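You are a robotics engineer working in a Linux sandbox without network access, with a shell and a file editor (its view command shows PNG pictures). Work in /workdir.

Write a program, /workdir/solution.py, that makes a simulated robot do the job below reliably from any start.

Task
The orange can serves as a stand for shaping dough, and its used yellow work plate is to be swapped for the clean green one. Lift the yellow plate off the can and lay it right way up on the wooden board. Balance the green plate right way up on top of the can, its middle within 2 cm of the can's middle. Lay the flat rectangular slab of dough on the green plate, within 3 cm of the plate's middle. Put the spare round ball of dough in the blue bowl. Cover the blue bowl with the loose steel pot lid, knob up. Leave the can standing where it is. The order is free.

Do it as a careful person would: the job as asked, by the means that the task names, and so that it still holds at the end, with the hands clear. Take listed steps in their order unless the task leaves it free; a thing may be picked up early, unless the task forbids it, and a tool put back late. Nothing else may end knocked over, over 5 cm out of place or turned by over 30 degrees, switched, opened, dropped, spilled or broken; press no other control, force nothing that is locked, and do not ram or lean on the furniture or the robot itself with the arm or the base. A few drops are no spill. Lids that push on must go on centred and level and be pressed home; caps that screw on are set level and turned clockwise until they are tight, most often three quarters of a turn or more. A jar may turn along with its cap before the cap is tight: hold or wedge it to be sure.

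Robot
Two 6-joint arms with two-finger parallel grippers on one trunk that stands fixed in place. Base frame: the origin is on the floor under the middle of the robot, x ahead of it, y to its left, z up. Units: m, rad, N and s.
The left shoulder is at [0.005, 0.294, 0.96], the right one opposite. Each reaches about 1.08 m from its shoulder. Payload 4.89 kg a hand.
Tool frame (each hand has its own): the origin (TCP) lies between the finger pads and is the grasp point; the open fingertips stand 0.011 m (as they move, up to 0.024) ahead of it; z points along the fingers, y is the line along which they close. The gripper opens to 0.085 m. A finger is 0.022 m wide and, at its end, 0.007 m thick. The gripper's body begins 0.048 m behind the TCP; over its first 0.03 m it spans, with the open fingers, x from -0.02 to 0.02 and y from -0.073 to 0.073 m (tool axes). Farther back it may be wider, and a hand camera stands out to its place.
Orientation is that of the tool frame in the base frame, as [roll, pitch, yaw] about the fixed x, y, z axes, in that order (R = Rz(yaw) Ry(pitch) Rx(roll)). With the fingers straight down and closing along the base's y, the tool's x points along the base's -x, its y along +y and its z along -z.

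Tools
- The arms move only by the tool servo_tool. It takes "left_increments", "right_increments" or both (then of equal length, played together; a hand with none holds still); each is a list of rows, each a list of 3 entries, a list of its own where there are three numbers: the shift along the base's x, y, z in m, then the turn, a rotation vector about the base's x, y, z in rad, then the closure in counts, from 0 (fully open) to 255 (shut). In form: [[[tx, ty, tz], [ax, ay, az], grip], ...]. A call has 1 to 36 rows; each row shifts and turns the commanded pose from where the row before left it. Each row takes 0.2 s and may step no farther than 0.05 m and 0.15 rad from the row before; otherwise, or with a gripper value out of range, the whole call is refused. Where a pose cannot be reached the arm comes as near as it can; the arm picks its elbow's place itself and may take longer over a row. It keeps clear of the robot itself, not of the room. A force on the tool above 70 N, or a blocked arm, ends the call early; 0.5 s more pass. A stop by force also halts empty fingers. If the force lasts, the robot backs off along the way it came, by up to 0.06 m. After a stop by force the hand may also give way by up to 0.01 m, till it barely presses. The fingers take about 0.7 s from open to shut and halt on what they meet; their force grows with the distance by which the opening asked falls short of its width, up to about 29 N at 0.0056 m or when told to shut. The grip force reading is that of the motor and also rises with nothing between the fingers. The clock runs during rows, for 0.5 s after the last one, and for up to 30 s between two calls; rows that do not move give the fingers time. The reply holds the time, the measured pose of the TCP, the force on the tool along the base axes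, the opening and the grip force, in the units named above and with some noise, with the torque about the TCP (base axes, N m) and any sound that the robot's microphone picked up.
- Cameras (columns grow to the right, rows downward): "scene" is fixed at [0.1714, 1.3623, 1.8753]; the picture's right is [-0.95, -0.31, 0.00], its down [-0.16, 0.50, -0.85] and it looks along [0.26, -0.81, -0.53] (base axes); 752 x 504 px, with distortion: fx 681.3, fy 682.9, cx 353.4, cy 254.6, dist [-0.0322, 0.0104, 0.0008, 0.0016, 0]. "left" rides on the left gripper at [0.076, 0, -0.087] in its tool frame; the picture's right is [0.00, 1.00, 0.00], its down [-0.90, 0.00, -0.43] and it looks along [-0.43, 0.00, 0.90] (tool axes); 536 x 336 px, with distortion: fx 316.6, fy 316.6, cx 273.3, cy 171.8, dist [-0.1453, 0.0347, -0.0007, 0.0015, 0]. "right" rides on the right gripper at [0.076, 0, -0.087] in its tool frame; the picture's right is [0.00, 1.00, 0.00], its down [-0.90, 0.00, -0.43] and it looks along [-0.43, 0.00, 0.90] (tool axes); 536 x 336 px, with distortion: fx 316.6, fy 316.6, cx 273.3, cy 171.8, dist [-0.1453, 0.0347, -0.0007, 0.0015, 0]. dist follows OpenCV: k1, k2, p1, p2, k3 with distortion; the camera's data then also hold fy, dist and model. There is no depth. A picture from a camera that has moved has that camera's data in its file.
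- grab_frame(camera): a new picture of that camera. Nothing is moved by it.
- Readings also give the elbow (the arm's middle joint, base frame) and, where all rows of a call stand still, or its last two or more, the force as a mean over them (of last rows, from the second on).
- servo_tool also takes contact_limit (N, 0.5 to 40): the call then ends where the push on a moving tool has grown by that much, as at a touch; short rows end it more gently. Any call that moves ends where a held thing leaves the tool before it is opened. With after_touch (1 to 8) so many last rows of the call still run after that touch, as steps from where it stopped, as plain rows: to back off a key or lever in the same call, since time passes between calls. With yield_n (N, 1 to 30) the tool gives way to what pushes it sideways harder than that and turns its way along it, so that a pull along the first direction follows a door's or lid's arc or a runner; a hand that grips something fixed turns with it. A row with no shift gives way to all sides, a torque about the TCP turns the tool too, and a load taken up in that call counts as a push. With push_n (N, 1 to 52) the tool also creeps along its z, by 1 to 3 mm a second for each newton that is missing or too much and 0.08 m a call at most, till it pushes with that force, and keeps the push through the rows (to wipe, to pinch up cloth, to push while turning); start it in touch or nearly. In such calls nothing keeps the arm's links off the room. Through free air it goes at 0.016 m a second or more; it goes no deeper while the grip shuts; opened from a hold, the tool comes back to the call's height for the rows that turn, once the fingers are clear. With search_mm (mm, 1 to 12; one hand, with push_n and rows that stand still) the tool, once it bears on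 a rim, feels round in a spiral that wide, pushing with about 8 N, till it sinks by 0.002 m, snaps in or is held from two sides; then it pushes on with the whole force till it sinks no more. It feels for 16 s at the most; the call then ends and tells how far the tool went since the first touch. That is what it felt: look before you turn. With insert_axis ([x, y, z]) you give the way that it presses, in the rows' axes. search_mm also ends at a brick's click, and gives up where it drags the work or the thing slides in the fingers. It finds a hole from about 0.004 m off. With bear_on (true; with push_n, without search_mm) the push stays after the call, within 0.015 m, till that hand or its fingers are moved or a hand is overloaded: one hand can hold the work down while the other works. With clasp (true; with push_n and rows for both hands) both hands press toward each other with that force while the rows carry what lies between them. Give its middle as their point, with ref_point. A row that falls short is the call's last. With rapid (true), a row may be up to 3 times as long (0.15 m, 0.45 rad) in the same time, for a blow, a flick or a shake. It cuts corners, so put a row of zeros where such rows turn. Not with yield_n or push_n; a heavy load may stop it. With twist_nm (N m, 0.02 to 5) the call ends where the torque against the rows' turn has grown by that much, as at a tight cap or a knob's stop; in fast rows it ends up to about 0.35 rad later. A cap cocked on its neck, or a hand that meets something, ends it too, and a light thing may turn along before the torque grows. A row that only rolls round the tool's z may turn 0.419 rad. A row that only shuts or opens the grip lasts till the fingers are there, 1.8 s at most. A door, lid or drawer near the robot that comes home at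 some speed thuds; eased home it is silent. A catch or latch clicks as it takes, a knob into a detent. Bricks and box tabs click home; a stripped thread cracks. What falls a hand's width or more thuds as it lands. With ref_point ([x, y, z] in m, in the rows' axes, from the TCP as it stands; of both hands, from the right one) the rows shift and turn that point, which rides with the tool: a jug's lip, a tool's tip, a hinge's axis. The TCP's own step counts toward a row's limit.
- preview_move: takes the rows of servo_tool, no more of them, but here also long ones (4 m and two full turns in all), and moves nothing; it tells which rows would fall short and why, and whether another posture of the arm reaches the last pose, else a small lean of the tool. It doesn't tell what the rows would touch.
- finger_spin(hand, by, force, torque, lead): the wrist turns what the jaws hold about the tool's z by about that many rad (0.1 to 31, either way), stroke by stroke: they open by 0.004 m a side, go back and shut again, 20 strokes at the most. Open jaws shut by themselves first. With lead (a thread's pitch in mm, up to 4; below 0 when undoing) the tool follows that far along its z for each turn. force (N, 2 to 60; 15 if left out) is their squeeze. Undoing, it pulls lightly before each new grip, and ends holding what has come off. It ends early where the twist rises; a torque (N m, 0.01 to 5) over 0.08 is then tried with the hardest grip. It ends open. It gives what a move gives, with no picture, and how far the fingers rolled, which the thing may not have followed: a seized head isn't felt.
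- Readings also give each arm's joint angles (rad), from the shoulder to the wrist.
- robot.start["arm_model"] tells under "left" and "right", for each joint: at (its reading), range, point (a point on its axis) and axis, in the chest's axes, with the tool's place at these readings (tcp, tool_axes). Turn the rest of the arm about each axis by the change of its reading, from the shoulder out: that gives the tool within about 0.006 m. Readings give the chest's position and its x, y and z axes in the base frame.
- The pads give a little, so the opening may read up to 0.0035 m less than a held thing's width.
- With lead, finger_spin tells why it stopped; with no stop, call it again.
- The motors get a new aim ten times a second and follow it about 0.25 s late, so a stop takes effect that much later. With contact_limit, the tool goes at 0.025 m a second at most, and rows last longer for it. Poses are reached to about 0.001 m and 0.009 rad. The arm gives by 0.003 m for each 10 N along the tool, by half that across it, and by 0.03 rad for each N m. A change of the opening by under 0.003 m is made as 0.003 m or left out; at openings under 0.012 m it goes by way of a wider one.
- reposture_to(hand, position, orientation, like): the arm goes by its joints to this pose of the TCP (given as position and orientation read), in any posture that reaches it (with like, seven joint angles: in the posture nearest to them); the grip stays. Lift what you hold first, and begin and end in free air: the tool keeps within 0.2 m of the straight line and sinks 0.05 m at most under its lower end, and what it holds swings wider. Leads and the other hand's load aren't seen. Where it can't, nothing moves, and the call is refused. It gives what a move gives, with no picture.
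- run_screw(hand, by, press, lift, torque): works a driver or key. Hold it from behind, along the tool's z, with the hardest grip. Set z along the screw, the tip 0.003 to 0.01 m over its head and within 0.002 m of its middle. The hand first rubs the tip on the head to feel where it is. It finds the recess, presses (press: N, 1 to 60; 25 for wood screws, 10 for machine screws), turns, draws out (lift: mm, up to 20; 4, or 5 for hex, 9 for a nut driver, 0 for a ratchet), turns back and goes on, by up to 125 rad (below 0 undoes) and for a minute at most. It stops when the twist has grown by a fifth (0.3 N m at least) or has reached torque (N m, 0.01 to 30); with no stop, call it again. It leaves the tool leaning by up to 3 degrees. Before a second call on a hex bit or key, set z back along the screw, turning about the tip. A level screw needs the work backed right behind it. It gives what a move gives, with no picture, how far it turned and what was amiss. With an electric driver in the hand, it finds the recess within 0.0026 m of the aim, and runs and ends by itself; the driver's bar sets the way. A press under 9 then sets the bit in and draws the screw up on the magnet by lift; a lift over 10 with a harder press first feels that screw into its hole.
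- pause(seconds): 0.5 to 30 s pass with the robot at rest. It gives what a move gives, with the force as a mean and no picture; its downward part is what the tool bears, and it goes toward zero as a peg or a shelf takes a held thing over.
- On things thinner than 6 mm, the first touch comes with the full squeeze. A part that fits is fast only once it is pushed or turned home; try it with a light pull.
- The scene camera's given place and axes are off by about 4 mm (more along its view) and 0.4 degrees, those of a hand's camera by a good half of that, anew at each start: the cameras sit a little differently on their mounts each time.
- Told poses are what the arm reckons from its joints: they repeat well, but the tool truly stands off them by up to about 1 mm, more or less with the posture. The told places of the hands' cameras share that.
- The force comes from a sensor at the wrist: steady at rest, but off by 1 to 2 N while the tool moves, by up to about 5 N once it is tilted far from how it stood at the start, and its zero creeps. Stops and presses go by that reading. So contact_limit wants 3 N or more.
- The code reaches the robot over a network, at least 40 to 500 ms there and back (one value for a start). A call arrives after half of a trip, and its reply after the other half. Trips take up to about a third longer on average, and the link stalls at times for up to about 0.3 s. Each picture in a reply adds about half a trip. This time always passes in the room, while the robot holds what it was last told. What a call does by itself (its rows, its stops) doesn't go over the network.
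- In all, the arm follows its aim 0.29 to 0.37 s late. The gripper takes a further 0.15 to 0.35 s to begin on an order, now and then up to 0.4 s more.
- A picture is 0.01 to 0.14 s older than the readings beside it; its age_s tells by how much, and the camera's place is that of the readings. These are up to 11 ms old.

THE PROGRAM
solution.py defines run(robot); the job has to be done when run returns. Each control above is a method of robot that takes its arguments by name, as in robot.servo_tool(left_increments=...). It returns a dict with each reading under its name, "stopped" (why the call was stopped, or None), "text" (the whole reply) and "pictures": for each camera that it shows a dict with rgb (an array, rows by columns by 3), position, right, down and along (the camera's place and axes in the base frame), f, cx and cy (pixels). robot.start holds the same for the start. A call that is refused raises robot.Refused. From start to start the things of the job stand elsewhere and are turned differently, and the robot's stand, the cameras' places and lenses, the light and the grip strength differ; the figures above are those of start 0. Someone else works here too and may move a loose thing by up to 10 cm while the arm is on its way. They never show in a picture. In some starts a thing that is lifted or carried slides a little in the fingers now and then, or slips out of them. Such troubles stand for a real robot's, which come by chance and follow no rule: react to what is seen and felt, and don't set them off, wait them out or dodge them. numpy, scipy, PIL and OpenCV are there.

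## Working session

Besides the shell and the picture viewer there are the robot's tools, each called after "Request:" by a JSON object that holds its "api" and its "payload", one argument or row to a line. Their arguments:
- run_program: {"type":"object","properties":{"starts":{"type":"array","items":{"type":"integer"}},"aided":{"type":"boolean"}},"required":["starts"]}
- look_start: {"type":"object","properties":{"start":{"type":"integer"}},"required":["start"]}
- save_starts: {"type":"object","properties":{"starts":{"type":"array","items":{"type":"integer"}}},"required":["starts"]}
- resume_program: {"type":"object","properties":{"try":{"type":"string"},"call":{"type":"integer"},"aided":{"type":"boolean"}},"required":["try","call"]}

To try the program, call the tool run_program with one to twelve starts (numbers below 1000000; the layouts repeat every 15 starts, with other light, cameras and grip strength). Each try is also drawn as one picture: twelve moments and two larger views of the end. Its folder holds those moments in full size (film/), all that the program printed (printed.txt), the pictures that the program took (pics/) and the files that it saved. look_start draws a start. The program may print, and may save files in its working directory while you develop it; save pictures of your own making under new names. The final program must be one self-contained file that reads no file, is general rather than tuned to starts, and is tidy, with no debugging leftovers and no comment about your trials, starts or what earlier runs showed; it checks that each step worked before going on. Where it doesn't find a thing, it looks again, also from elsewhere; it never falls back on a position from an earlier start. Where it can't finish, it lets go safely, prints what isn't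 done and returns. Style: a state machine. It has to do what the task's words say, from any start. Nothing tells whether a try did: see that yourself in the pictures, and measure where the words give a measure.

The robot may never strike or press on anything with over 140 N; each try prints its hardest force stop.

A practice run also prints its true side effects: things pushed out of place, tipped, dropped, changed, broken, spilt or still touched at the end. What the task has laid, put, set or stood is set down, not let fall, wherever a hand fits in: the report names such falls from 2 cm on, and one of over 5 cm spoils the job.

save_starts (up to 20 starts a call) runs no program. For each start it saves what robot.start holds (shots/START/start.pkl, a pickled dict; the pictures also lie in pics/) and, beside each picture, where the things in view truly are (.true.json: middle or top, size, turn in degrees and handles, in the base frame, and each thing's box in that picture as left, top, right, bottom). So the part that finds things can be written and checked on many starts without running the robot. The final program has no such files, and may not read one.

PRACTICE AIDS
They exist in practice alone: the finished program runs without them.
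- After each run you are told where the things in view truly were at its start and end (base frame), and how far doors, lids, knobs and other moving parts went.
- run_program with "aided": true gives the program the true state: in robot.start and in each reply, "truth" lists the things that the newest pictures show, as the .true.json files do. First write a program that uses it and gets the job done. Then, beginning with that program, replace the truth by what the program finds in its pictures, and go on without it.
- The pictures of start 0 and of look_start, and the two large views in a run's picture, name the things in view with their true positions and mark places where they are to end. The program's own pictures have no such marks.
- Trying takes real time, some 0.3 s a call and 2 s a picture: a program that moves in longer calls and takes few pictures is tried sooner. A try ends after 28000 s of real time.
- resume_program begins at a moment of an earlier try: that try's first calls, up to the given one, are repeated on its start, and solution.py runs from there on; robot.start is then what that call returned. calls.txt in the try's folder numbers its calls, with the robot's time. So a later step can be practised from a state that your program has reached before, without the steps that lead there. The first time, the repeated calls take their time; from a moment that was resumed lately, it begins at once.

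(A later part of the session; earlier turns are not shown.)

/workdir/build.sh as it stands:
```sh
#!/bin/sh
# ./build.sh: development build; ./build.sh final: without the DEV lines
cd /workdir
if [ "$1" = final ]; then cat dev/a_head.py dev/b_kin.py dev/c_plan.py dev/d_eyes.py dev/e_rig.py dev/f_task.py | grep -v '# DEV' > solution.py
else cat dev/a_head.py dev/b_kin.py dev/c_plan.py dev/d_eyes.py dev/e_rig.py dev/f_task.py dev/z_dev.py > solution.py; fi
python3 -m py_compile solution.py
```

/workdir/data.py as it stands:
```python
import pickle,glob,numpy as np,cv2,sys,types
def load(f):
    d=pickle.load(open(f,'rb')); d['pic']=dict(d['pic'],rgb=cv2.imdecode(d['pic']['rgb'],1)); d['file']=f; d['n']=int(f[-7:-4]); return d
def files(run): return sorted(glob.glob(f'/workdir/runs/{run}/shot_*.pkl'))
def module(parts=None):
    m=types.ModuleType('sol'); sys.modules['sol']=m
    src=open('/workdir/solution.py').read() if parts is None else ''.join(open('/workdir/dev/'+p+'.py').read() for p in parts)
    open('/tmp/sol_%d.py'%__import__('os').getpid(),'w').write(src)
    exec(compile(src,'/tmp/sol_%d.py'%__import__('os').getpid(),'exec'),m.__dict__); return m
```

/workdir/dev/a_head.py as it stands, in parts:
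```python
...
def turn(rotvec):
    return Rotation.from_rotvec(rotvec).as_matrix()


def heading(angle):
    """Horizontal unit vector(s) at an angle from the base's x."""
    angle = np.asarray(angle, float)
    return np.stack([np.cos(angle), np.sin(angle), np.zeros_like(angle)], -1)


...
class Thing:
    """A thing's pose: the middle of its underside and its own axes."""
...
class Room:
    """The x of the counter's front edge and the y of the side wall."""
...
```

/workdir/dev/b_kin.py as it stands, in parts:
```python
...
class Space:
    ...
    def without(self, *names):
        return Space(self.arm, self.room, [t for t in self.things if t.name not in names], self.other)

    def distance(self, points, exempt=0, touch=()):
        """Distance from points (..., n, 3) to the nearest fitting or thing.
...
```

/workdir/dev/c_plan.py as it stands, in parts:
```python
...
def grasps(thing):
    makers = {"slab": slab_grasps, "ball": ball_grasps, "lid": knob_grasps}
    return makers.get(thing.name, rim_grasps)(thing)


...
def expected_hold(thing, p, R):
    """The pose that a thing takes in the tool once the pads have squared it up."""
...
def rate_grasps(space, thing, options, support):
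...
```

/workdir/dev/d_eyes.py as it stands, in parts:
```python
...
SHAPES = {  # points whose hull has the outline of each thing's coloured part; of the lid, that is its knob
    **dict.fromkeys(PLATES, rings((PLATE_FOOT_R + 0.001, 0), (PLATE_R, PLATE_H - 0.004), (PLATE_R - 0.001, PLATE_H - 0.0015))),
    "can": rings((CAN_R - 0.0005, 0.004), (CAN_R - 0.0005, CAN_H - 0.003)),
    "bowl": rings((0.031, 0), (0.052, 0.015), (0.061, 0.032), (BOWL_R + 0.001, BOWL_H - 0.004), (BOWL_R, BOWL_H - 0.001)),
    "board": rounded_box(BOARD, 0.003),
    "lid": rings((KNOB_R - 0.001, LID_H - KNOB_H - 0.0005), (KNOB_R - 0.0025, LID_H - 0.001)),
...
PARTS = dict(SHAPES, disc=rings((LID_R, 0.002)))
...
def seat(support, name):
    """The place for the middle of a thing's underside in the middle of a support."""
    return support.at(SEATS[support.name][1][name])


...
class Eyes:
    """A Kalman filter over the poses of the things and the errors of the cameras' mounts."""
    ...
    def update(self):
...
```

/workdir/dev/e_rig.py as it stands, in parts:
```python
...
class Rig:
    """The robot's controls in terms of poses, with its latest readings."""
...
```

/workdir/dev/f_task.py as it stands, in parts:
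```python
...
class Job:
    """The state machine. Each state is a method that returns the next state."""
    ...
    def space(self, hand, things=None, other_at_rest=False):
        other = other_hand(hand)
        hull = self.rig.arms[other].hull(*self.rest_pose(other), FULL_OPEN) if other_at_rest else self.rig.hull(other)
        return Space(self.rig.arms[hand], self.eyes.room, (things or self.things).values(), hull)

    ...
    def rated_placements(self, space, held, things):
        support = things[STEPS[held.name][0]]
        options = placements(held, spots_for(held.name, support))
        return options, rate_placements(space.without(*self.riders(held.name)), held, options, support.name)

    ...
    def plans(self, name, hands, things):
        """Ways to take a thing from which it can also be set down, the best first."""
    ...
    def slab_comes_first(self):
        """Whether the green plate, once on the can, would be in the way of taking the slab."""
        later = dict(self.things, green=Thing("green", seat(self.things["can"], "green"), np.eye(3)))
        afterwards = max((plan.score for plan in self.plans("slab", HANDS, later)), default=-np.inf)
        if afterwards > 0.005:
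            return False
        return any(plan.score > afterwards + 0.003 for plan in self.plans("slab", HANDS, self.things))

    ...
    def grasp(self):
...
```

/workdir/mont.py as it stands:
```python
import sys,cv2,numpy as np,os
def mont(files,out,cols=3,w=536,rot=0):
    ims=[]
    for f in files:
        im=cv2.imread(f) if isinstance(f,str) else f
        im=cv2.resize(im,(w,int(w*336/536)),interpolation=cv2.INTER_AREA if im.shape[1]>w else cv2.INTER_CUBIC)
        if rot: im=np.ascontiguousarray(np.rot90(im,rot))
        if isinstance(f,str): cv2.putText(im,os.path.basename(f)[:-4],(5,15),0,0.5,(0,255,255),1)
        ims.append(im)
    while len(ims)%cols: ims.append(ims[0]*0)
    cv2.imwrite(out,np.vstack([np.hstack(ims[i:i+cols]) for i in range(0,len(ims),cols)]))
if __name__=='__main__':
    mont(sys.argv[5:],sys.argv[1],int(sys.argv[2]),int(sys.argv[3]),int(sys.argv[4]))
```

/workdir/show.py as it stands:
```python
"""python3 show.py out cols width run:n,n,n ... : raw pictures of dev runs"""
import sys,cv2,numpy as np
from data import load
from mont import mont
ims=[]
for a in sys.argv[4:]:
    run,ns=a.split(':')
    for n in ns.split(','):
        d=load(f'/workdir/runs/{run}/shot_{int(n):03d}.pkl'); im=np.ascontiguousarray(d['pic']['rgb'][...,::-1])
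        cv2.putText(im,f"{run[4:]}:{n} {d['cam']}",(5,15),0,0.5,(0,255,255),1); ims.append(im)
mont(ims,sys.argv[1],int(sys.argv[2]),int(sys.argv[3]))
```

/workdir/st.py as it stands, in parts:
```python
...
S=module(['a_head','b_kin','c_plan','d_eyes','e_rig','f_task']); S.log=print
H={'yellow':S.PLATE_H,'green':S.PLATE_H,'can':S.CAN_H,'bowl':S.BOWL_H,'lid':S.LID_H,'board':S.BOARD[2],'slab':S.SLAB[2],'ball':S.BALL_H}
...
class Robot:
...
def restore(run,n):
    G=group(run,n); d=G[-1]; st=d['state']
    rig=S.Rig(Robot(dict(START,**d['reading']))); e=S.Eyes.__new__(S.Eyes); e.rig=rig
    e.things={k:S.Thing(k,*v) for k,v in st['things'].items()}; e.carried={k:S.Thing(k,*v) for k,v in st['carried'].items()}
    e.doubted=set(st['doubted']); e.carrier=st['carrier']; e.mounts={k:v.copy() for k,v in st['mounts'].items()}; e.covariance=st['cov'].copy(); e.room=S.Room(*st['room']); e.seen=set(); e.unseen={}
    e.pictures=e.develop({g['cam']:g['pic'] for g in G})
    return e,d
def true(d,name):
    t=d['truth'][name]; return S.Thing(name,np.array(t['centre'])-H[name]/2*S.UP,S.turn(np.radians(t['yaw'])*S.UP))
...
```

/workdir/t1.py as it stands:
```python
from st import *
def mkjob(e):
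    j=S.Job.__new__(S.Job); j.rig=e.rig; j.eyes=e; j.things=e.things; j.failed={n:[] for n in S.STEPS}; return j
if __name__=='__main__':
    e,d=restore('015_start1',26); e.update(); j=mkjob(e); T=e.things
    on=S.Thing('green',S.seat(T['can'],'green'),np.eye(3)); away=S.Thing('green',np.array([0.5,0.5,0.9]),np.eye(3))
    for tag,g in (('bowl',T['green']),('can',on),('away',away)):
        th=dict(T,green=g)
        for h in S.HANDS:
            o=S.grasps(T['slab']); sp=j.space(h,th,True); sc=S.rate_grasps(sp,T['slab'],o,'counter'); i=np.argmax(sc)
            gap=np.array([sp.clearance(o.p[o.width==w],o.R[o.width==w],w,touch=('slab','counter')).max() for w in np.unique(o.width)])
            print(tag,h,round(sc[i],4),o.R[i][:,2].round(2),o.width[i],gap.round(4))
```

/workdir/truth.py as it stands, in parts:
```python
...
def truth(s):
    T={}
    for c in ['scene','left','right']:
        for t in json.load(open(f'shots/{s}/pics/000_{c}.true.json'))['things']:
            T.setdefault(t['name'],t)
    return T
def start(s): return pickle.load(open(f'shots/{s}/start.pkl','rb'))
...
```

```bash
cd /workdir && ./build.sh; grep -v "^  look\|travel" runs/015_start1/log.txt | cut -c1-170 | head -70; python3 t1.py
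```

```text
STATE begin None 0.0
    found yellow [0.683 0.029 1.015]  1.52 [('s', 0.82, 0.85), ('l', 0.62, 0.65)]
    found green [ 0.65  -0.2    0.953]  1.72 [('s', 0.58, 0.62), ('r', 0.98, 1.0), ('l', 0.23, 0.25)]
    found can [0.678 0.031 0.9  ]  0.66 [('s', 0.35, 0.45), ('r', 0.27, 0.45), ('l', 0.38, 0.38)]
    found bowl [ 0.649 -0.194  0.9  ]  0.28 [('l', 0.23, 0.27)]
    found board [0.633 0.244 0.9  ]  2.11 [('s', 1.0, 1.0), ('l', 0.97, 0.97)]
    found lid [0.842 0.091 0.9  ]  1.44 [('s', 0.87, 1.0), ('l', 0.85, 0.95)]
    found ball [ 0.859 -0.077  0.9  ]  1.21 [('s', 0.28, 0.28), ('r', 0.97, 1.0)]
    found slab [ 0.728 -0.065  0.9  ]  0.98 [('l', 0.32, 0.32), ('r', 0.68, 0.7)]
  room Room(front=0.4920000000000002, wall=-0.3979999999999997)
STATE choose None 10.9
STATE reach ('yellow', 'left') 10.9
  plan yellow left score 0.0115 w 0.026 p [0.6056 0.0801 1.0379] z [ 0.76 -0.52 -0.39] y [-0.32  0.22 -0.92]
STATE grasp ('yellow', 'left') 33.5
  at grasp err [ 0.0009 -0.0004  0.0003] None
    closed 0.0028 29.3
STATE lift ('yellow', 'left') 40.4
  hold yellow [ 0.0002 -0.014   0.0918] tilt 3.2 seen True w 0.0028 ff 29.5
STATE choose ('yellow', 'left') 42.0
STATE carry ('yellow', 'left') 42.0
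  hold yellow [-0.0001 -0.0125  0.0897] tilt 0.8 seen True w 0.0028 ff 29.6
  hold yellow [-0.0006 -0.0122  0.086 ] tilt 2.0 seen True w 0.0028 ff 29.6
  place score 0.0050 p [0.5493 0.2354 0.9372] z [ 0.92  0.07 -0.38]
STATE set_down ('yellow', 'left') 49.3
  down err [-0.0003 -0.0004 -0.0009] F [2.4, 3.1, 2.5] w 0.0028 stopped in row 9 (left hand): the force on the tool changed by as much as was asked; the commanded pose no
  hold yellow [-0.0002 -0.0127  0.0847] tilt 0.9 seen True w 0.0028 ff 29.4
STATE release ('yellow', 'left') 53.9
STATE choose ('yellow', 'left') 58.2
STATE reach ('slab', 'right') 58.2
  plan slab right score 0.0047 w 0.061 p [ 0.7435 -0.0632  0.9259] z [-0.26 -0.06 -0.96] y [-0.23  0.97 -0.  ]
    found slab [ 0.667 -0.087  0.9  ]  1.48 [('l', 0.87, 0.87), ('r', 0.62, 0.62)]
STATE choose ('slab', 'right') 84.8
STATE reach ('green', 'right') 84.8
    rrt 54
  plan green right score 0.0053 w 0.026 p [ 0.5702 -0.2524  0.9781] z [ 0.78  0.5  -0.39] y [0.33 0.21 0.92]
STATE grasp ('green', 'right') 103.3
  at grasp err [0.0005 0.001  0.0005] None
    closed 0.0028 29.8
STATE lift ('green', 'right') 109.8
  hold green [0.001  0.0139 0.0971] tilt 4.0 seen True w 0.0028 ff 29.8
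STATE choose ('green', 'right') 111.3
STATE carry ('green', 'right') 111.3
    rrt 3
  hold green [0.001  0.014  0.0971] tilt 1.8 seen True w 0.0032 ff 29.7
  hold green [0.0012 0.0146 0.0975] tilt 0.3 seen True w 0.0032 ff 29.4
  hold green [0.0014 0.0137 0.0962] tilt 0.9 seen True w 0.0032 ff 29.1
  place score 0.0130 p [ 0.602  -0.0223  1.0395] z [ 0.77  0.5  -0.39]
STATE set_down ('green', 'right') 120.8
  down err [ 0.0002 -0.0009  0.0005] F [2.8, 0.0, -0.7] w 0.0028 stopped in row 9 (right hand): the force on the tool changed by as much as was asked; the commanded pose 
  hold green [0.0008 0.0145 0.096 ] tilt 0.6 seen True w 0.0028 ff 29.5
STATE release ('green', 'right') 125.0
STATE choose ('green', 'right') 129.4
STATE reach ('ball', 'left') 129.4
    rrt 9
  plan ball left score 0.0012 w 0.072 p [ 0.8546 -0.0768  0.9237] z [ 0.26 -0.   -0.97] y [-0. -1.  0.]
STATE grasp ('ball', 'left') 149.8
  at grasp err [-0.0007  0.0002  0.0001] None
    squeeze 0.0463 0.048 4.0
STATE lift ('ball', 'left') 157.2
  hold ball [-0.0022 -0.0019  0.0244] tilt 1.9 seen True w 0.048 ff 4.0
STATE choose ('ball', 'left') 158.8
STATE carry ('ball', 'left') 158.8
  hold ball [-0.0029 -0.0032  0.0248] tilt 5.1 seen True w 0.048 ff 3.8
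  hold ball [-0.002  -0.0023  0.0247] tilt 15.4 seen True w 0.048 ff 4.0
  hold ball [-0.0015 -0.0004  0.0239] tilt 26.4 seen True w 0.048 ff 4.1
  place score 0.0018 p [ 0.6466 -0.2123  0.9341] z [-0.05 -0.2  -0.98]
STATE set_down ('ball', 'left') 170.1
  down err [-0.     -0.0004 -0.0009] F [0.1, 0.9, 0.7] w 0.0476 stopped in row 9 (left hand): the force on the tool changed by as much as was asked; the commanded pose no
  hold ball [0.0014 0.0018 0.025 ] tilt 22.6 seen True w 0.0476 ff 4.1
STATE release ('ball', 'left') 175.3
    found slab [ 0.667 -0.087  0.9  ]  1.48 [('l', 0.87, 0.87), ('r', 0.62, 0.62)]
bowl left -0.0111 [-0. -0. -1.] 0.0853 [-0.0027 -0.0032  0.0032]
bowl right -0.0111 [-0. -0. -1.] 0.0853 [-0.0003  0.0005  0.0032]
can left -inf [-0.8  -0.34 -0.49] 0.061 [-0.0068 -0.0062  0.0004]
can right -inf [-0.8  -0.34 -0.49] 0.061 [ 0.0041  0.0027 -0.0137]
away left -0.0012 [-0.03  0.13 -0.99] 0.0853 [-0.0018 -0.0032  0.0154]
away right -0.0014 [-0. -0. -1.] 0.0853 [0.0046 0.0027 0.0145]
```

```bash
cd /workdir && python3 show.py view/a.png 2 670 015_start1:1,24,25,26 2>&1 | tail -3
```

```text
(no output)
```

View /workdir/view/a.png

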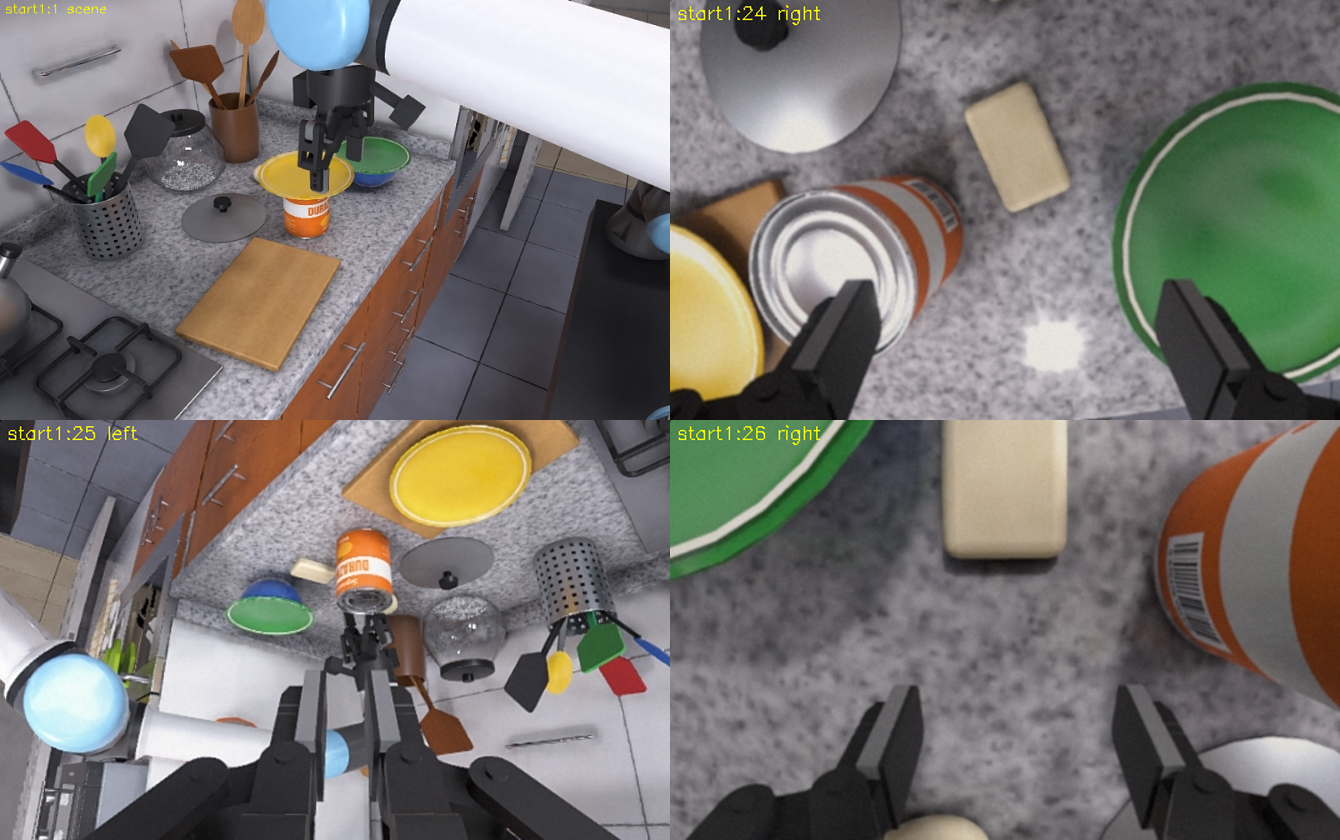

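```bash
cd /workdir && cat > t2.py <<'EOF'
from t1 import *
e,d=restore('015_start1',26); e.update(); j=mkjob(e); T=e.things
print({k:t.p.round(3) for k,t in T.items()})
print(j.slab_comes_first(), [(p.hand,round(p.score,4)) for p in j.plans('slab',S.HANDS,T)][:5])
for h in S.HANDS:
    o=S.grasps(T['slab']); sp=j.space(h,T,True); sc=S.rate_grasps(sp,T['slab'],o,'counter')
    for i in np.argsort(-sc)[:3]:
        held=S.expected_hold(T['slab'],o.p[i],o.R[i]); op,s=j.rated_placements(sp,held,T); print(h,sc[i].round(4),o.R[i][:,2].round(2),s.max())
EOF
python3 t2.py
```

```text
    found slab [ 0.667 -0.087  0.9  ]  1.48 [('l', 0.87, 0.87), ('r', 0.62, 0.62)]
{'yellow': array([0.636, 0.243, 0.915]), 'green': array([ 0.651, -0.201,  0.953]), 'can': array([0.68, 0.03, 0.9 ]), 'bowl': array([ 0.65 , -0.197,  0.9  ]), 'board': array([0.634, 0.243, 0.9  ]), 'lid': array([0.846, 0.09 , 0.9  ]), 'ball': array([ 0.858, -0.077,  0.9  ]), 'slab': array([ 0.669, -0.087,  0.9  ])}
True [('left', np.float64(-0.0134))]
left -0.0111 [-0. -0. -1.] 0.012335417274144379
left -inf [-0.12  0.48 -0.87] 0.012360897603462054
left -inf [-0.12  0.48 -0.87] 0.012358831711671792
right -0.0111 [-0. -0. -1.] -inf
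right -inf [-0.12  0.48 -0.87] 0.012360897603462054
right -inf [-0.12  0.48 -0.87] 0.012358831711671792
```

```bash
cd /workdir && ls runs | tr '\n' ' '; ls runs/015_start1 | grep -v shot_; cat data.py | head -40; ls shots | tr '\n' ' '
```

```text
002_start0 003_start0 004_start0 004_start1 004_start3 005_start0 006_start0 007_start10 007_start11 007_start12 007_start13 007_start14 007_start2 007_start4 007_start5 007_start6 007_start7 007_start8 007_start9 008_start2 009_start14 010_start14 011_start12 012_start12 013_start0 013_start2 014_start0 014_start15 014_start30 014_start45 014_start60 014_start75 015_start1 015_start11 015_start3 015_start5 calls.txt
film
film.png
log.txt
pics
printed.txt
solution.py
import pickle,glob,numpy as np,cv2,sys,types
def load(f):
    d=pickle.load(open(f,'rb')); d['pic']=dict(d['pic'],rgb=cv2.imdecode(d['pic']['rgb'],1)); d['file']=f; d['n']=int(f[-7:-4]); return d
def files(run): return sorted(glob.glob(f'/workdir/runs/{run}/shot_*.pkl'))
def module(parts=None):
    m=types.ModuleType('sol'); sys.modules['sol']=m
    src=open('/workdir/solution.py').read() if parts is None else ''.join(open('/workdir/dev/'+p+'.py').read() for p in parts)
    open('/tmp/sol_%d.py'%__import__('os').getpid(),'w').write(src)
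    exec(compile(src,'/tmp/sol_%d.py'%__import__('os').getpid(),'exec'),m.__dict__); return m
0 1 10 11 12 13 14 15 16 17 18 19 2 3 4 5 6 7 8 9 
```

```bash
cd /workdir && cat truth.py | head -30; cat fake.py | head -40; python3 - <<'EOF'
import json,glob
for s in range(15):
    T={}
    for f in glob.glob(f'/workdir/shots/{s}/**/*.true.json',recursive=True):
        d=json.load(open(f))
        for t in (d if isinstance(d,list) else d.get('things',d)): 
            if isinstance(t,dict): T[t['name']]=t
    print(s,' '.join('%s(%.2f,%.2f%s)'%(n.split()[-1][:3] if 'plate' not in n else n[:3],t['centre'][0],t['centre'][1],',%d'%t['yaw'] if n in('dough slab','wooden board') else '') for n,t in sorted(T.items()) if n in ('peach can','soup bowl','pot lid','wooden board','dough slab','dough ball','bread plate')))
EOF
```

```text
import json,glob,pickle,numpy as np
def truth(s):
    T={}
    for c in ['scene','left','right']:
        for t in json.load(open(f'shots/{s}/pics/000_{c}.true.json'))['things']:
            T.setdefault(t['name'],t)
    return T
def start(s): return pickle.load(open(f'shots/{s}/start.pkl','rb'))
if __name__=='__main__':
  for s in range(20):
    T=truth(s); d=start(s)
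    print('==',s,'L',d['left_position'],d['left_orientation'],'R',d['right_position'],d['right_orientation'],d['chest position'], d['pictures']['scene']['position'])
    for n,t in T.items():
        print('    ',n,t['centre'],t.get('size'),t.get('yaw'),t.get('tilt'),t.get('foot_top_z'))
# kinematic stand-in for the robot: checks the logic offline
import sys,time,os,numpy as np
from truth import *
from scipy.spatial.transform import Rotation
class Fake:
    class Refused(Exception): pass
    def __init__(s,n,G):
        s.G=G; s.start=start(n); s.T={k:dict(v) for k,v in truth(n).items() if k in G['NAMES']}; s.start['truth']=list(s.T.values())
        s.r={k:v for k,v in s.start.items() if k not in('pictures','truth')}; s.held=None; s.calls=0
    def servo_tool(s,contact_limit=None,**k):
        (key,rows),=k.items(); h=key.split('_')[0]; G=s.G; s.calls+=1
        p=np.array(s.r[h+'_position']);R=Rotation.from_euler('xyz',s.r[h+'_orientation']).as_matrix()
        for d,w,g in rows:
            assert np.linalg.norm(d)<=0.05 and np.linalg.norm(w)<=0.15,(d,w)
            p=p+d; R=Rotation.from_rotvec(w).as_matrix()@R
        if contact_limit and s.held: p[2]+=0.008
        s.r['time']+=0.2*len(rows)+0.5
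        s.r[h+'_position']=p.tolist(); s.r[h+'_orientation']=Rotation.from_matrix(R).as_euler('xyz').tolist()
        w=0.0853*(1-g/255); job=s.job
        if job.plan and job.plan.hand==h:
            nm=[k for k,v in G['NAMES'].items() if v==job.plan.name][0]
            dough=job.plan.name in G['DOUGH']; size=G['held_width'](G['expected_hold'](job.things[job.plan.name],p,R)) if not s.held else G['held_width'](s.held)
            s.r[h+'_finger_force']=0
            if g>=254 or (dough and w<size-0.004 and (s.held or np.linalg.norm(p-job.plan.grasp.p)<0.004)):
                s.r[h+'_finger_force']=3
                if not s.held: s.held=G['expected_hold'](job.things[job.plan.name],p,R); s.rider=job.plan.name=='green' and job.is_done('slab')
                w=G['held_width'](s.held); e=G['absolute'](s.held,p,R); c=e.at(G['HEIGHT'][e.name]/2)
                if s.rider: s.T['dough slab']['centre']=(np.array(s.T['dough slab']['centre'])+c-s.T[nm]['centre']).tolist()
                s.T[nm]['centre']=c.tolist()
            else: s.held=None
        s.r[h+'_grip_width']=w
        return dict(s.r,stopped=None)
    def grab_frame(s,camera): return dict(truth=list(s.T.values()),pictures={camera:None})
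if __name__=='__main__':
    G={}; exec(compile(''.join(open('dev/'+f).read() for f in ['a_head.py','b_kin.py','c_plan.py','d_truth.py','e_rig.py','f_task.py']),'solution.py','exec'),G) if False else None
    import types; m=types.ModuleType('sol'); sys.modules['sol']=m; G=m.__dict__
    exec(compile(open('solution.py').read(),'solution.py','exec'),G)
    G['Eyes'].save=lambda *a:None
    for n in map(int,sys.argv[1:]):
        t=time.time(); print('=== start',n); f=Fake(n,G); f.job=G['Job'](f); f.job.run(); print('cpu',time.time()-t,'calls',f.calls,'time',f.r['time'])
0 bre(0.60,-0.20) bal(0.81,-0.08) sla(0.75,-0.23,95) can(0.63,0.03) lid(0.80,0.09) bow(0.60,-0.20) boa(0.56,0.23,-95)
1 bre(0.65,-0.20) bal(0.86,-0.08) sla(0.73,-0.07,-166) can(0.68,0.03) lid(0.84,0.09) bow(0.65,-0.20) boa(0.64,0.24,-82)
2 bre(0.70,-0.25) bal(0.91,-0.13) sla(0.79,-0.12,-155) can(0.73,-0.02) lid(0.90,0.04) bow(0.70,-0.25) boa(0.71,0.20,0)
3 bre(0.65,-0.25) bal(0.86,-0.13) sla(0.69,-0.13,-8) can(0.68,-0.02) lid(0.84,0.04) bow(0.65,-0.25) boa(0.66,0.20,0)
4 bre(0.65,-0.30) bal(0.86,-0.18) sla(0.78,-0.23,-1) can(0.68,-0.07) lid(0.84,-0.01) bow(0.65,-0.30) boa(0.60,0.17,2)
5 bre(0.60,-0.30) bal(0.81,-0.18) sla(0.71,-0.23,81) can(0.63,-0.07) lid(0.80,-0.01) bow(0.60,-0.30) boa(0.61,0.15,0)
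6 bre(0.70,-0.20) bal(0.91,-0.08) sla(0.69,-0.08,175) can(0.73,0.03) lid(0.90,0.09) bow(0.70,-0.20) boa(0.71,0.25,0)
7 bre(0.70,-0.25) bal(0.91,-0.13) sla(0.84,-0.17,-92) can(0.73,-0.02) lid(0.90,0.04) bow(0.70,-0.25) boa(0.71,0.20,0)
8 bre(0.70,-0.25) bal(0.91,-0.13) sla(0.86,-0.28,92) can(0.73,-0.02) lid(0.90,0.04) bow(0.70,-0.25) boa(0.71,0.20,0)
9 bre(0.65,-0.30) bal(0.86,-0.18) sla(0.73,-0.17,-1) can(0.68,-0.07) lid(0.84,-0.01) bow(0.65,-0.30) boa(0.66,0.15,0)
10 bre(0.60,-0.25) bal(0.81,-0.13) sla(0.73,-0.22,-158) can(0.63,-0.02) lid(0.80,0.04) bow(0.60,-0.25) boa(0.58,0.25,177)
11 bre(0.65,-0.20) bal(0.86,-0.08) sla(0.76,-0.07,-97) can(0.68,0.03) lid(0.84,0.09) bow(0.65,-0.20) boa(0.58,0.25,85)
12 bre(0.55,-0.15) bal(0.76,-0.03) sla(0.66,-0.28,79) can(0.58,0.08) lid(0.74,0.14) bow(0.55,-0.15) boa(0.51,0.28,-174)
13 bre(0.65,-0.20) bal(0.86,-0.08) sla(0.69,-0.34,20) can(0.68,0.03) lid(0.84,0.09) bow(0.65,-0.20) boa(0.60,0.21,-1)
14 bre(0.65,-0.25) bal(0.86,-0.13) sla(0.78,-0.16,178) can(0.68,-0.02) lid(0.84,0.04) bow(0.65,-0.25) boa(0.60,0.18,93)
```

```bash
cd /workdir && cat > feas.py <<'EOF'
import sys,time,numpy as np
from st import *
from truth import truth,start
NAMES={'fruit plate':'yellow','bread plate':'green','peach can':'can','soup bowl':'bowl','pot lid':'lid','wooden board':'board','dough slab':'slab','dough ball':'ball'}
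def job(s):
    st=start(s); rig=S.Rig(Robot(st)); e=S.Eyes.__new__(S.Eyes); e.rig=rig
    e.things={NAMES[n]:S.Thing(NAMES[n],np.array(t['centre'])-H[NAMES[n]]/2*S.UP,S.turn(np.radians(t['yaw'])*S.UP)) for n,t in truth(s).items() if n in NAMES}
    e.doubted=set(); e.carried={}; e.carrier=None; e.seen=set(); e.unseen={}
    c=e.things['can'].p; e.room=S.Room(c[0]-0.188,c[1]-0.428)
    j=S.Job.__new__(S.Job); j.rig=rig; j.eyes=e; j.things=e.things; j.failed={n:[] for n in S.STEPS}; return j
def displaced(j,name,rng,margin=0.004):
    T=j.things; t=T[name]
    for _ in range(200):
        n=S.Thing(name,t.p+rng.uniform(0.05,0.1)*S.heading(rng.uniform(0,7)),S.turn(rng.normal(0,0.15)*S.UP)@t.R)
        pts=n.p+np.vstack([S.PARTS['disc'] if name=='lid' else S.SHAPES[name]]*1)@n.R.T
        pts=np.vstack([n.p+(pts-n.p)*k+0.003*S.UP*(1-k) for k in (1,0.7,0.4)]+[(pts+np.roll(pts,26,0))/2] )
        sp=j.space('left',T,True).without(name)
        if sp.distance(pts,len(pts),('counter',)).min()>margin and pts[:,0].min()>j.eyes.room.front+0.01: return n
def best(j,name,**ch):
    old=dict(j.things); j.things.update(ch); p=j.plans(name,S.HANDS,j.things); j.things.update(old)
    return '%6.1f%s'%(p[0].score*1e3,'L' if name=='slab' and p[0].grasp.width>0.08 else ' ') if p else '   --  '
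def on(j,name,sup): return S.Thing(name,S.seat(j.things[sup],name),np.eye(3))
if __name__=='__main__':
    name=sys.argv[1]; rng=np.random.default_rng(int(sys.argv[2])); t0=time.time()
    for s in range(15):
        j=job(s); T=j.things; T['yellow']=on(j,'yellow','board'); o='%2d'%s
        for k in range(int(sys.argv[3])):
            n=displaced(j,name,rng) if k else T[name]
            if n is None: continue
            rel=n.p-T['can'].p; o+=' |(%.2f %.2f)'%tuple(rel[:2])
            if name=='slab': o+=best(j,name,slab=n)+best(j,name,slab=n,green=on(j,'green','can'))
            else: o+=best(j,name,**{name:n,'green':on(j,'green','can'),'slab':S.Thing('slab',S.seat(on(j,'green','can'),'slab'),np.eye(3))})
        print(o,flush=True)
    print(time.time()-t0)
EOF
(OMP_NUM_THREADS=1 python3 feas.py slab 0 5 > /tmp/f1.txt &) ; OMP_NUM_THREADS=1 python3 feas.py ball 0 6; OMP_NUM_THREADS=1 python3 feas.py lid 0 6; sleep 45; cat /tmp/f1.txt
```

```text
 0 |(0.18 -0.11)  -1.2  |(0.22 -0.14)   1.9  |(0.21 -0.18)   1.6  |(0.23 -0.12)   0.7  |(0.11 -0.10)  -1.3  |(0.18 -0.16)   1.2 
 1 |(0.18 -0.11)   1.2  |(0.19 -0.21)   1.1  |(0.10 -0.15)  -1.2  |(0.13 -0.16)   1.2  |(0.12 -0.05)   2.1  |(0.23 -0.13)   6.1 
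 2 |(0.18 -0.11)  -1.3  |(0.24 -0.12)   3.4  |(0.23 -0.09)   0.1  |(0.16 -0.16)  -1.3  |(0.23 -0.12)  -1.4  |(0.13 -0.14)  -1.5 
 3 |(0.18 -0.11)   1.3  |(0.21 -0.15)  -1.4  |(0.14 -0.07)  -1.3  |(0.11 -0.18)   0.5  |(0.24 -0.11)  -1.3  |(0.11 -0.09)  -1.7 
 4 |(0.18 -0.11)  -1.5  |(0.12 -0.09)  -1.3  |(0.22 -0.13)   0.9  |(0.24 -0.11)  -0.2  |(0.18 -0.16)  -1.2  |(0.12 -0.09)  -1.3 
 5 |(0.18 -0.11)   0.9  |(0.14 -0.15)   0.5  |(0.13 -0.09)  -1.3  |(0.23 -0.12)   0.8  |(0.19 -0.17)   0.9  |(0.25 -0.11)  -9.7 
 6 |(0.18 -0.11)   1.0  |(0.22 -0.17)   --   |(0.22 -0.16)   --   |(0.13 -0.09)   --   |(0.10 -0.10)  -1.6  |(0.12 -0.08)   --  
 7 |(0.18 -0.11)  -1.3  |(0.13 -0.06)  -1.4  |(0.23 -0.11)  -2.5  |(0.19 -0.16)  -1.3  |(0.19 -0.19)  -1.4  |(0.21 -0.18)   0.1 
 8 |(0.18 -0.11)  -1.3  |(0.12 -0.14)   0.2  |(0.23 -0.13)  -2.5  |(0.11 -0.12)  -1.3  |(0.21 -0.16)  -1.4  |(0.11 -0.08)  -2.0 
 9 |(0.18 -0.11)  -1.5  |(0.21 -0.20)   1.7  |(0.12 -0.14)   2.1  |(0.18 -0.18)  -1.3  |(0.16 -0.16)  -1.3  |(0.19 -0.19)   0.9 
10 |(0.18 -0.11)   1.2  |(0.10 -0.12)  -1.3  |(0.19 -0.16)   1.9  |(0.11 -0.06)   1.1  |(0.23 -0.12)   0.7  |(0.09 -0.08)  -1.2 
11 |(0.18 -0.11)   1.2  |(0.13 -0.18)   1.2  |(0.23 -0.12)   3.7  |(0.24 -0.10)  -0.9  |(0.13 -0.19)   1.2  |(0.16 -0.20)   1.9 
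12 |(0.18 -0.11)  -1.2  |(0.08 -0.10)   1.9  |(0.20 -0.17)   1.9  |(0.21 -0.05)   4.3  |(0.11 -0.14)  -1.3  |(0.14 -0.17)  -1.2 
13 |(0.18 -0.11)   1.2  |(0.18 -0.17)   1.9  |(0.21 -0.06)   5.5  |(0.13 -0.08)   2.5  |(0.13 -0.07)  -5.0  |(0.24 -0.09)  -4.4 
14 |(0.18 -0.11)   1.3  |(0.22 -0.08)  -1.4  |(0.22 -0.17)   0.1  |(0.24 -0.10)  -1.8  |(0.17 -0.19)  -1.2  |(0.19 -0.06)  -0.5 
221.88160014152527
 0 |(0.17 0.06)  14.9  |(0.14 0.14)  14.3  |(0.11 0.12)  14.6  |(0.16 0.15)  13.8  |(0.18 0.13)  13.8  |(0.13 0.13)  14.6 
 1 |(0.16 0.06)  14.7  |(0.15 0.01)  10.5  |(0.18 0.12)  13.8  |(0.17 0.14)  13.6  |(0.16 0.13)  13.7  |(0.18 0.11)  14.2 
 2 |(0.17 0.06)  12.7  |(0.15 0.01)   7.3  |(0.15 0.01)  10.1  |(0.15 0.01)  -0.9 
 3 |(0.16 0.06)  12.7  |(0.14 0.01)   6.4  |(0.14 0.00)   1.3  |(0.14 0.02)   3.1  |(0.14 0.01)   1.0 
 4 |(0.16 0.06)  14.7  |(0.19 0.11)  13.8  |(0.14 0.01)   5.4  |(0.16 0.15)  13.8  |(0.15 0.14)  13.8  |(0.18 0.12)  13.7 
 5 |(0.17 0.06)  14.7  |(0.14 0.01)   7.9  |(0.15 0.01)  13.3  |(0.15 0.01)  14.1 
 6 |(0.17 0.06)  12.7  |(0.15 0.01)   7.0  |(0.15 0.00)  -2.0  |(0.15 0.01)   3.3  |(0.14 0.01)   0.8 
 7 |(0.17 0.06)  12.7  |(0.14 0.00)  -2.3  |(0.14 0.00)   1.6  |(0.14 0.01)   7.0 
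 8 |(0.17 0.06)  12.7  |(0.14 0.01)   4.8  |(0.14 0.01)  -2.6  |(0.14 0.00)  -0.2  |(0.15 0.01)  -1.0  |(0.14 0.01)  -0.3 
 9 |(0.16 0.06)  14.7  |(0.14 0.00)   8.9  |(0.14 0.01)   4.0  |(0.14 0.01)   7.4  |(0.14 0.01)   6.4  |(0.14 0.01)   6.3 
10 |(0.17 0.06)  14.7  |(0.12 0.09)  14.2  |(0.12 0.09)  14.2  |(0.15 0.12)  13.7  |(0.14 0.01)   9.4  |(0.19 0.12)  13.7 
11 |(0.16 0.06)  14.7  |(0.12 0.14)  14.7  |(0.09 0.11)  14.3  |(0.13 0.10)  13.8  |(0.15 0.12)  14.2  |(0.11 0.11)  14.6 
12 |(0.17 0.06)  14.9  |(0.15 0.01)  14.6  |(0.17 0.14)  13.6  |(0.16 0.12)  13.8  |(0.20 0.11)  14.2  |(0.17 0.13)  13.7 
13 |(0.16 0.06)  14.7  |(0.15 0.11)  14.3  |(0.14 0.12)  14.3  |(0.18 0.13)  13.8  |(0.15 0.01)  10.6  |(0.14 0.15)  14.4 
14 |(0.16 0.06)  12.7  |(0.13 0.10)  13.7  |(0.14 0.13)  14.3  |(0.17 0.12)  13.7  |(0.14 0.14)  14.4  |(0.13 0.15)  14.4 
18.578899145126343
 0 |(0.12 -0.26)  -4.2   11.5  |(0.10 -0.18)   0.3L   7.7  |(0.17 -0.29)  12.6   11.2  |(0.15 -0.33)   9.2    9.2  |(0.20 -0.31)  -6.2   -6.2 
 1 |(0.05 -0.10)   5.6    --   |(0.11 -0.11)  14.9   11.1  |(-0.02 -0.08) -10.6L  -2.9  |(0.05 -0.15)  12.1    4.8  |(-0.03 -0.14) -12.2L   --  
 2 |(0.06 -0.10)   5.0    --   |(0.05 -0.15)  14.4    7.2  |(-0.02 -0.13)   --     --   |(0.11 -0.14)   8.6   11.6  |(0.09 -0.14)   8.6   11.1 
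 3 |(0.01 -0.11)  -3.7L   --   |(0.10 -0.06)  11.3    --   |(0.08 -0.11)  14.4   11.0  |(0.08 -0.15)   0.0L  11.1  |(-0.05 -0.09)   6.5   10.7 
 4 |(0.10 -0.16)  10.4   11.1  |(0.04 -0.15)  -5.2    8.6  |(0.14 -0.19)   8.0    8.0  |(0.09 -0.22)   --     5.5  |(0.05 -0.09)  14.0    --  
 5 |(0.08 -0.16)  12.7   11.2  |(0.16 -0.19)  -7.8   -7.8  |(0.08 -0.22)   3.3    5.8  |(0.03 -0.14)   6.5    1.9  |(0.10 -0.10)  13.1    8.6 
 6 |(-0.04 -0.11)   1.8    3.9  |(-0.09 -0.09)  10.7   11.4  |(0.04 -0.10)   3.2    --   |(0.02 -0.12) -13.3L   --   |(0.04 -0.17)  -3.5L  -1.2L
 7 |(0.11 -0.15)  13.2   11.6  |(0.07 -0.23)   --     --   |(0.06 -0.10)   4.7   -7.5  |(0.18 -0.21)  -7.7   -5.9L |(0.15 -0.22)   8.4    8.4 
 8 |(0.13 -0.26)   4.7   11.4  |(0.20 -0.28)   --     --   |(0.17 -0.31)   7.2    7.2  |(0.08 -0.24)   --   -12.6  |(0.06 -0.25)   --     --  
 9 |(0.05 -0.10)  14.0   -7.2  |(0.12 -0.05)   4.9    2.2  |(-0.00 -0.08)  -9.0L -15.6  |(-0.00 -0.13) -13.2L   --   |(0.06 -0.15)   2.2   11.2 
10 |(0.10 -0.20)   9.9   11.5  |(0.07 -0.27)   --     --   |(0.12 -0.27)   --   -11.3L |(0.19 -0.19)   6.7    2.9  |(0.16 -0.23)  -0.4L   2.8 
11 |(0.08 -0.10)  14.8   -1.3  |(0.05 -0.14)   0.5   -2.4  |(0.11 -0.18)  14.0   11.6  |(0.02 -0.14)   7.1    5.6  |(0.01 -0.11)  12.0    8.6 
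12 |(0.08 -0.36)   9.1   11.6  |(0.17 -0.35)  -8.1    --   |(0.02 -0.33)   --     0.5  |(0.16 -0.30)   8.2    8.2  |(0.13 -0.32)  11.8   11.0 
13 |(0.01 -0.36) -13.2L  -0.4L |(0.08 -0.32)   --   -11.0L |(0.09 -0.34)   --     --   |(0.02 -0.31)   --   -11.3L |(0.07 -0.33)   --     --  
14 |(0.10 -0.14)  11.4   11.6  |(0.01 -0.10)  -2.9L   --   |(0.05 -0.10)  11.4    --   |(0.04 -0.09)   5.9    --   |(0.03 -0.10)   1.0    --  
62.725290298461914
```

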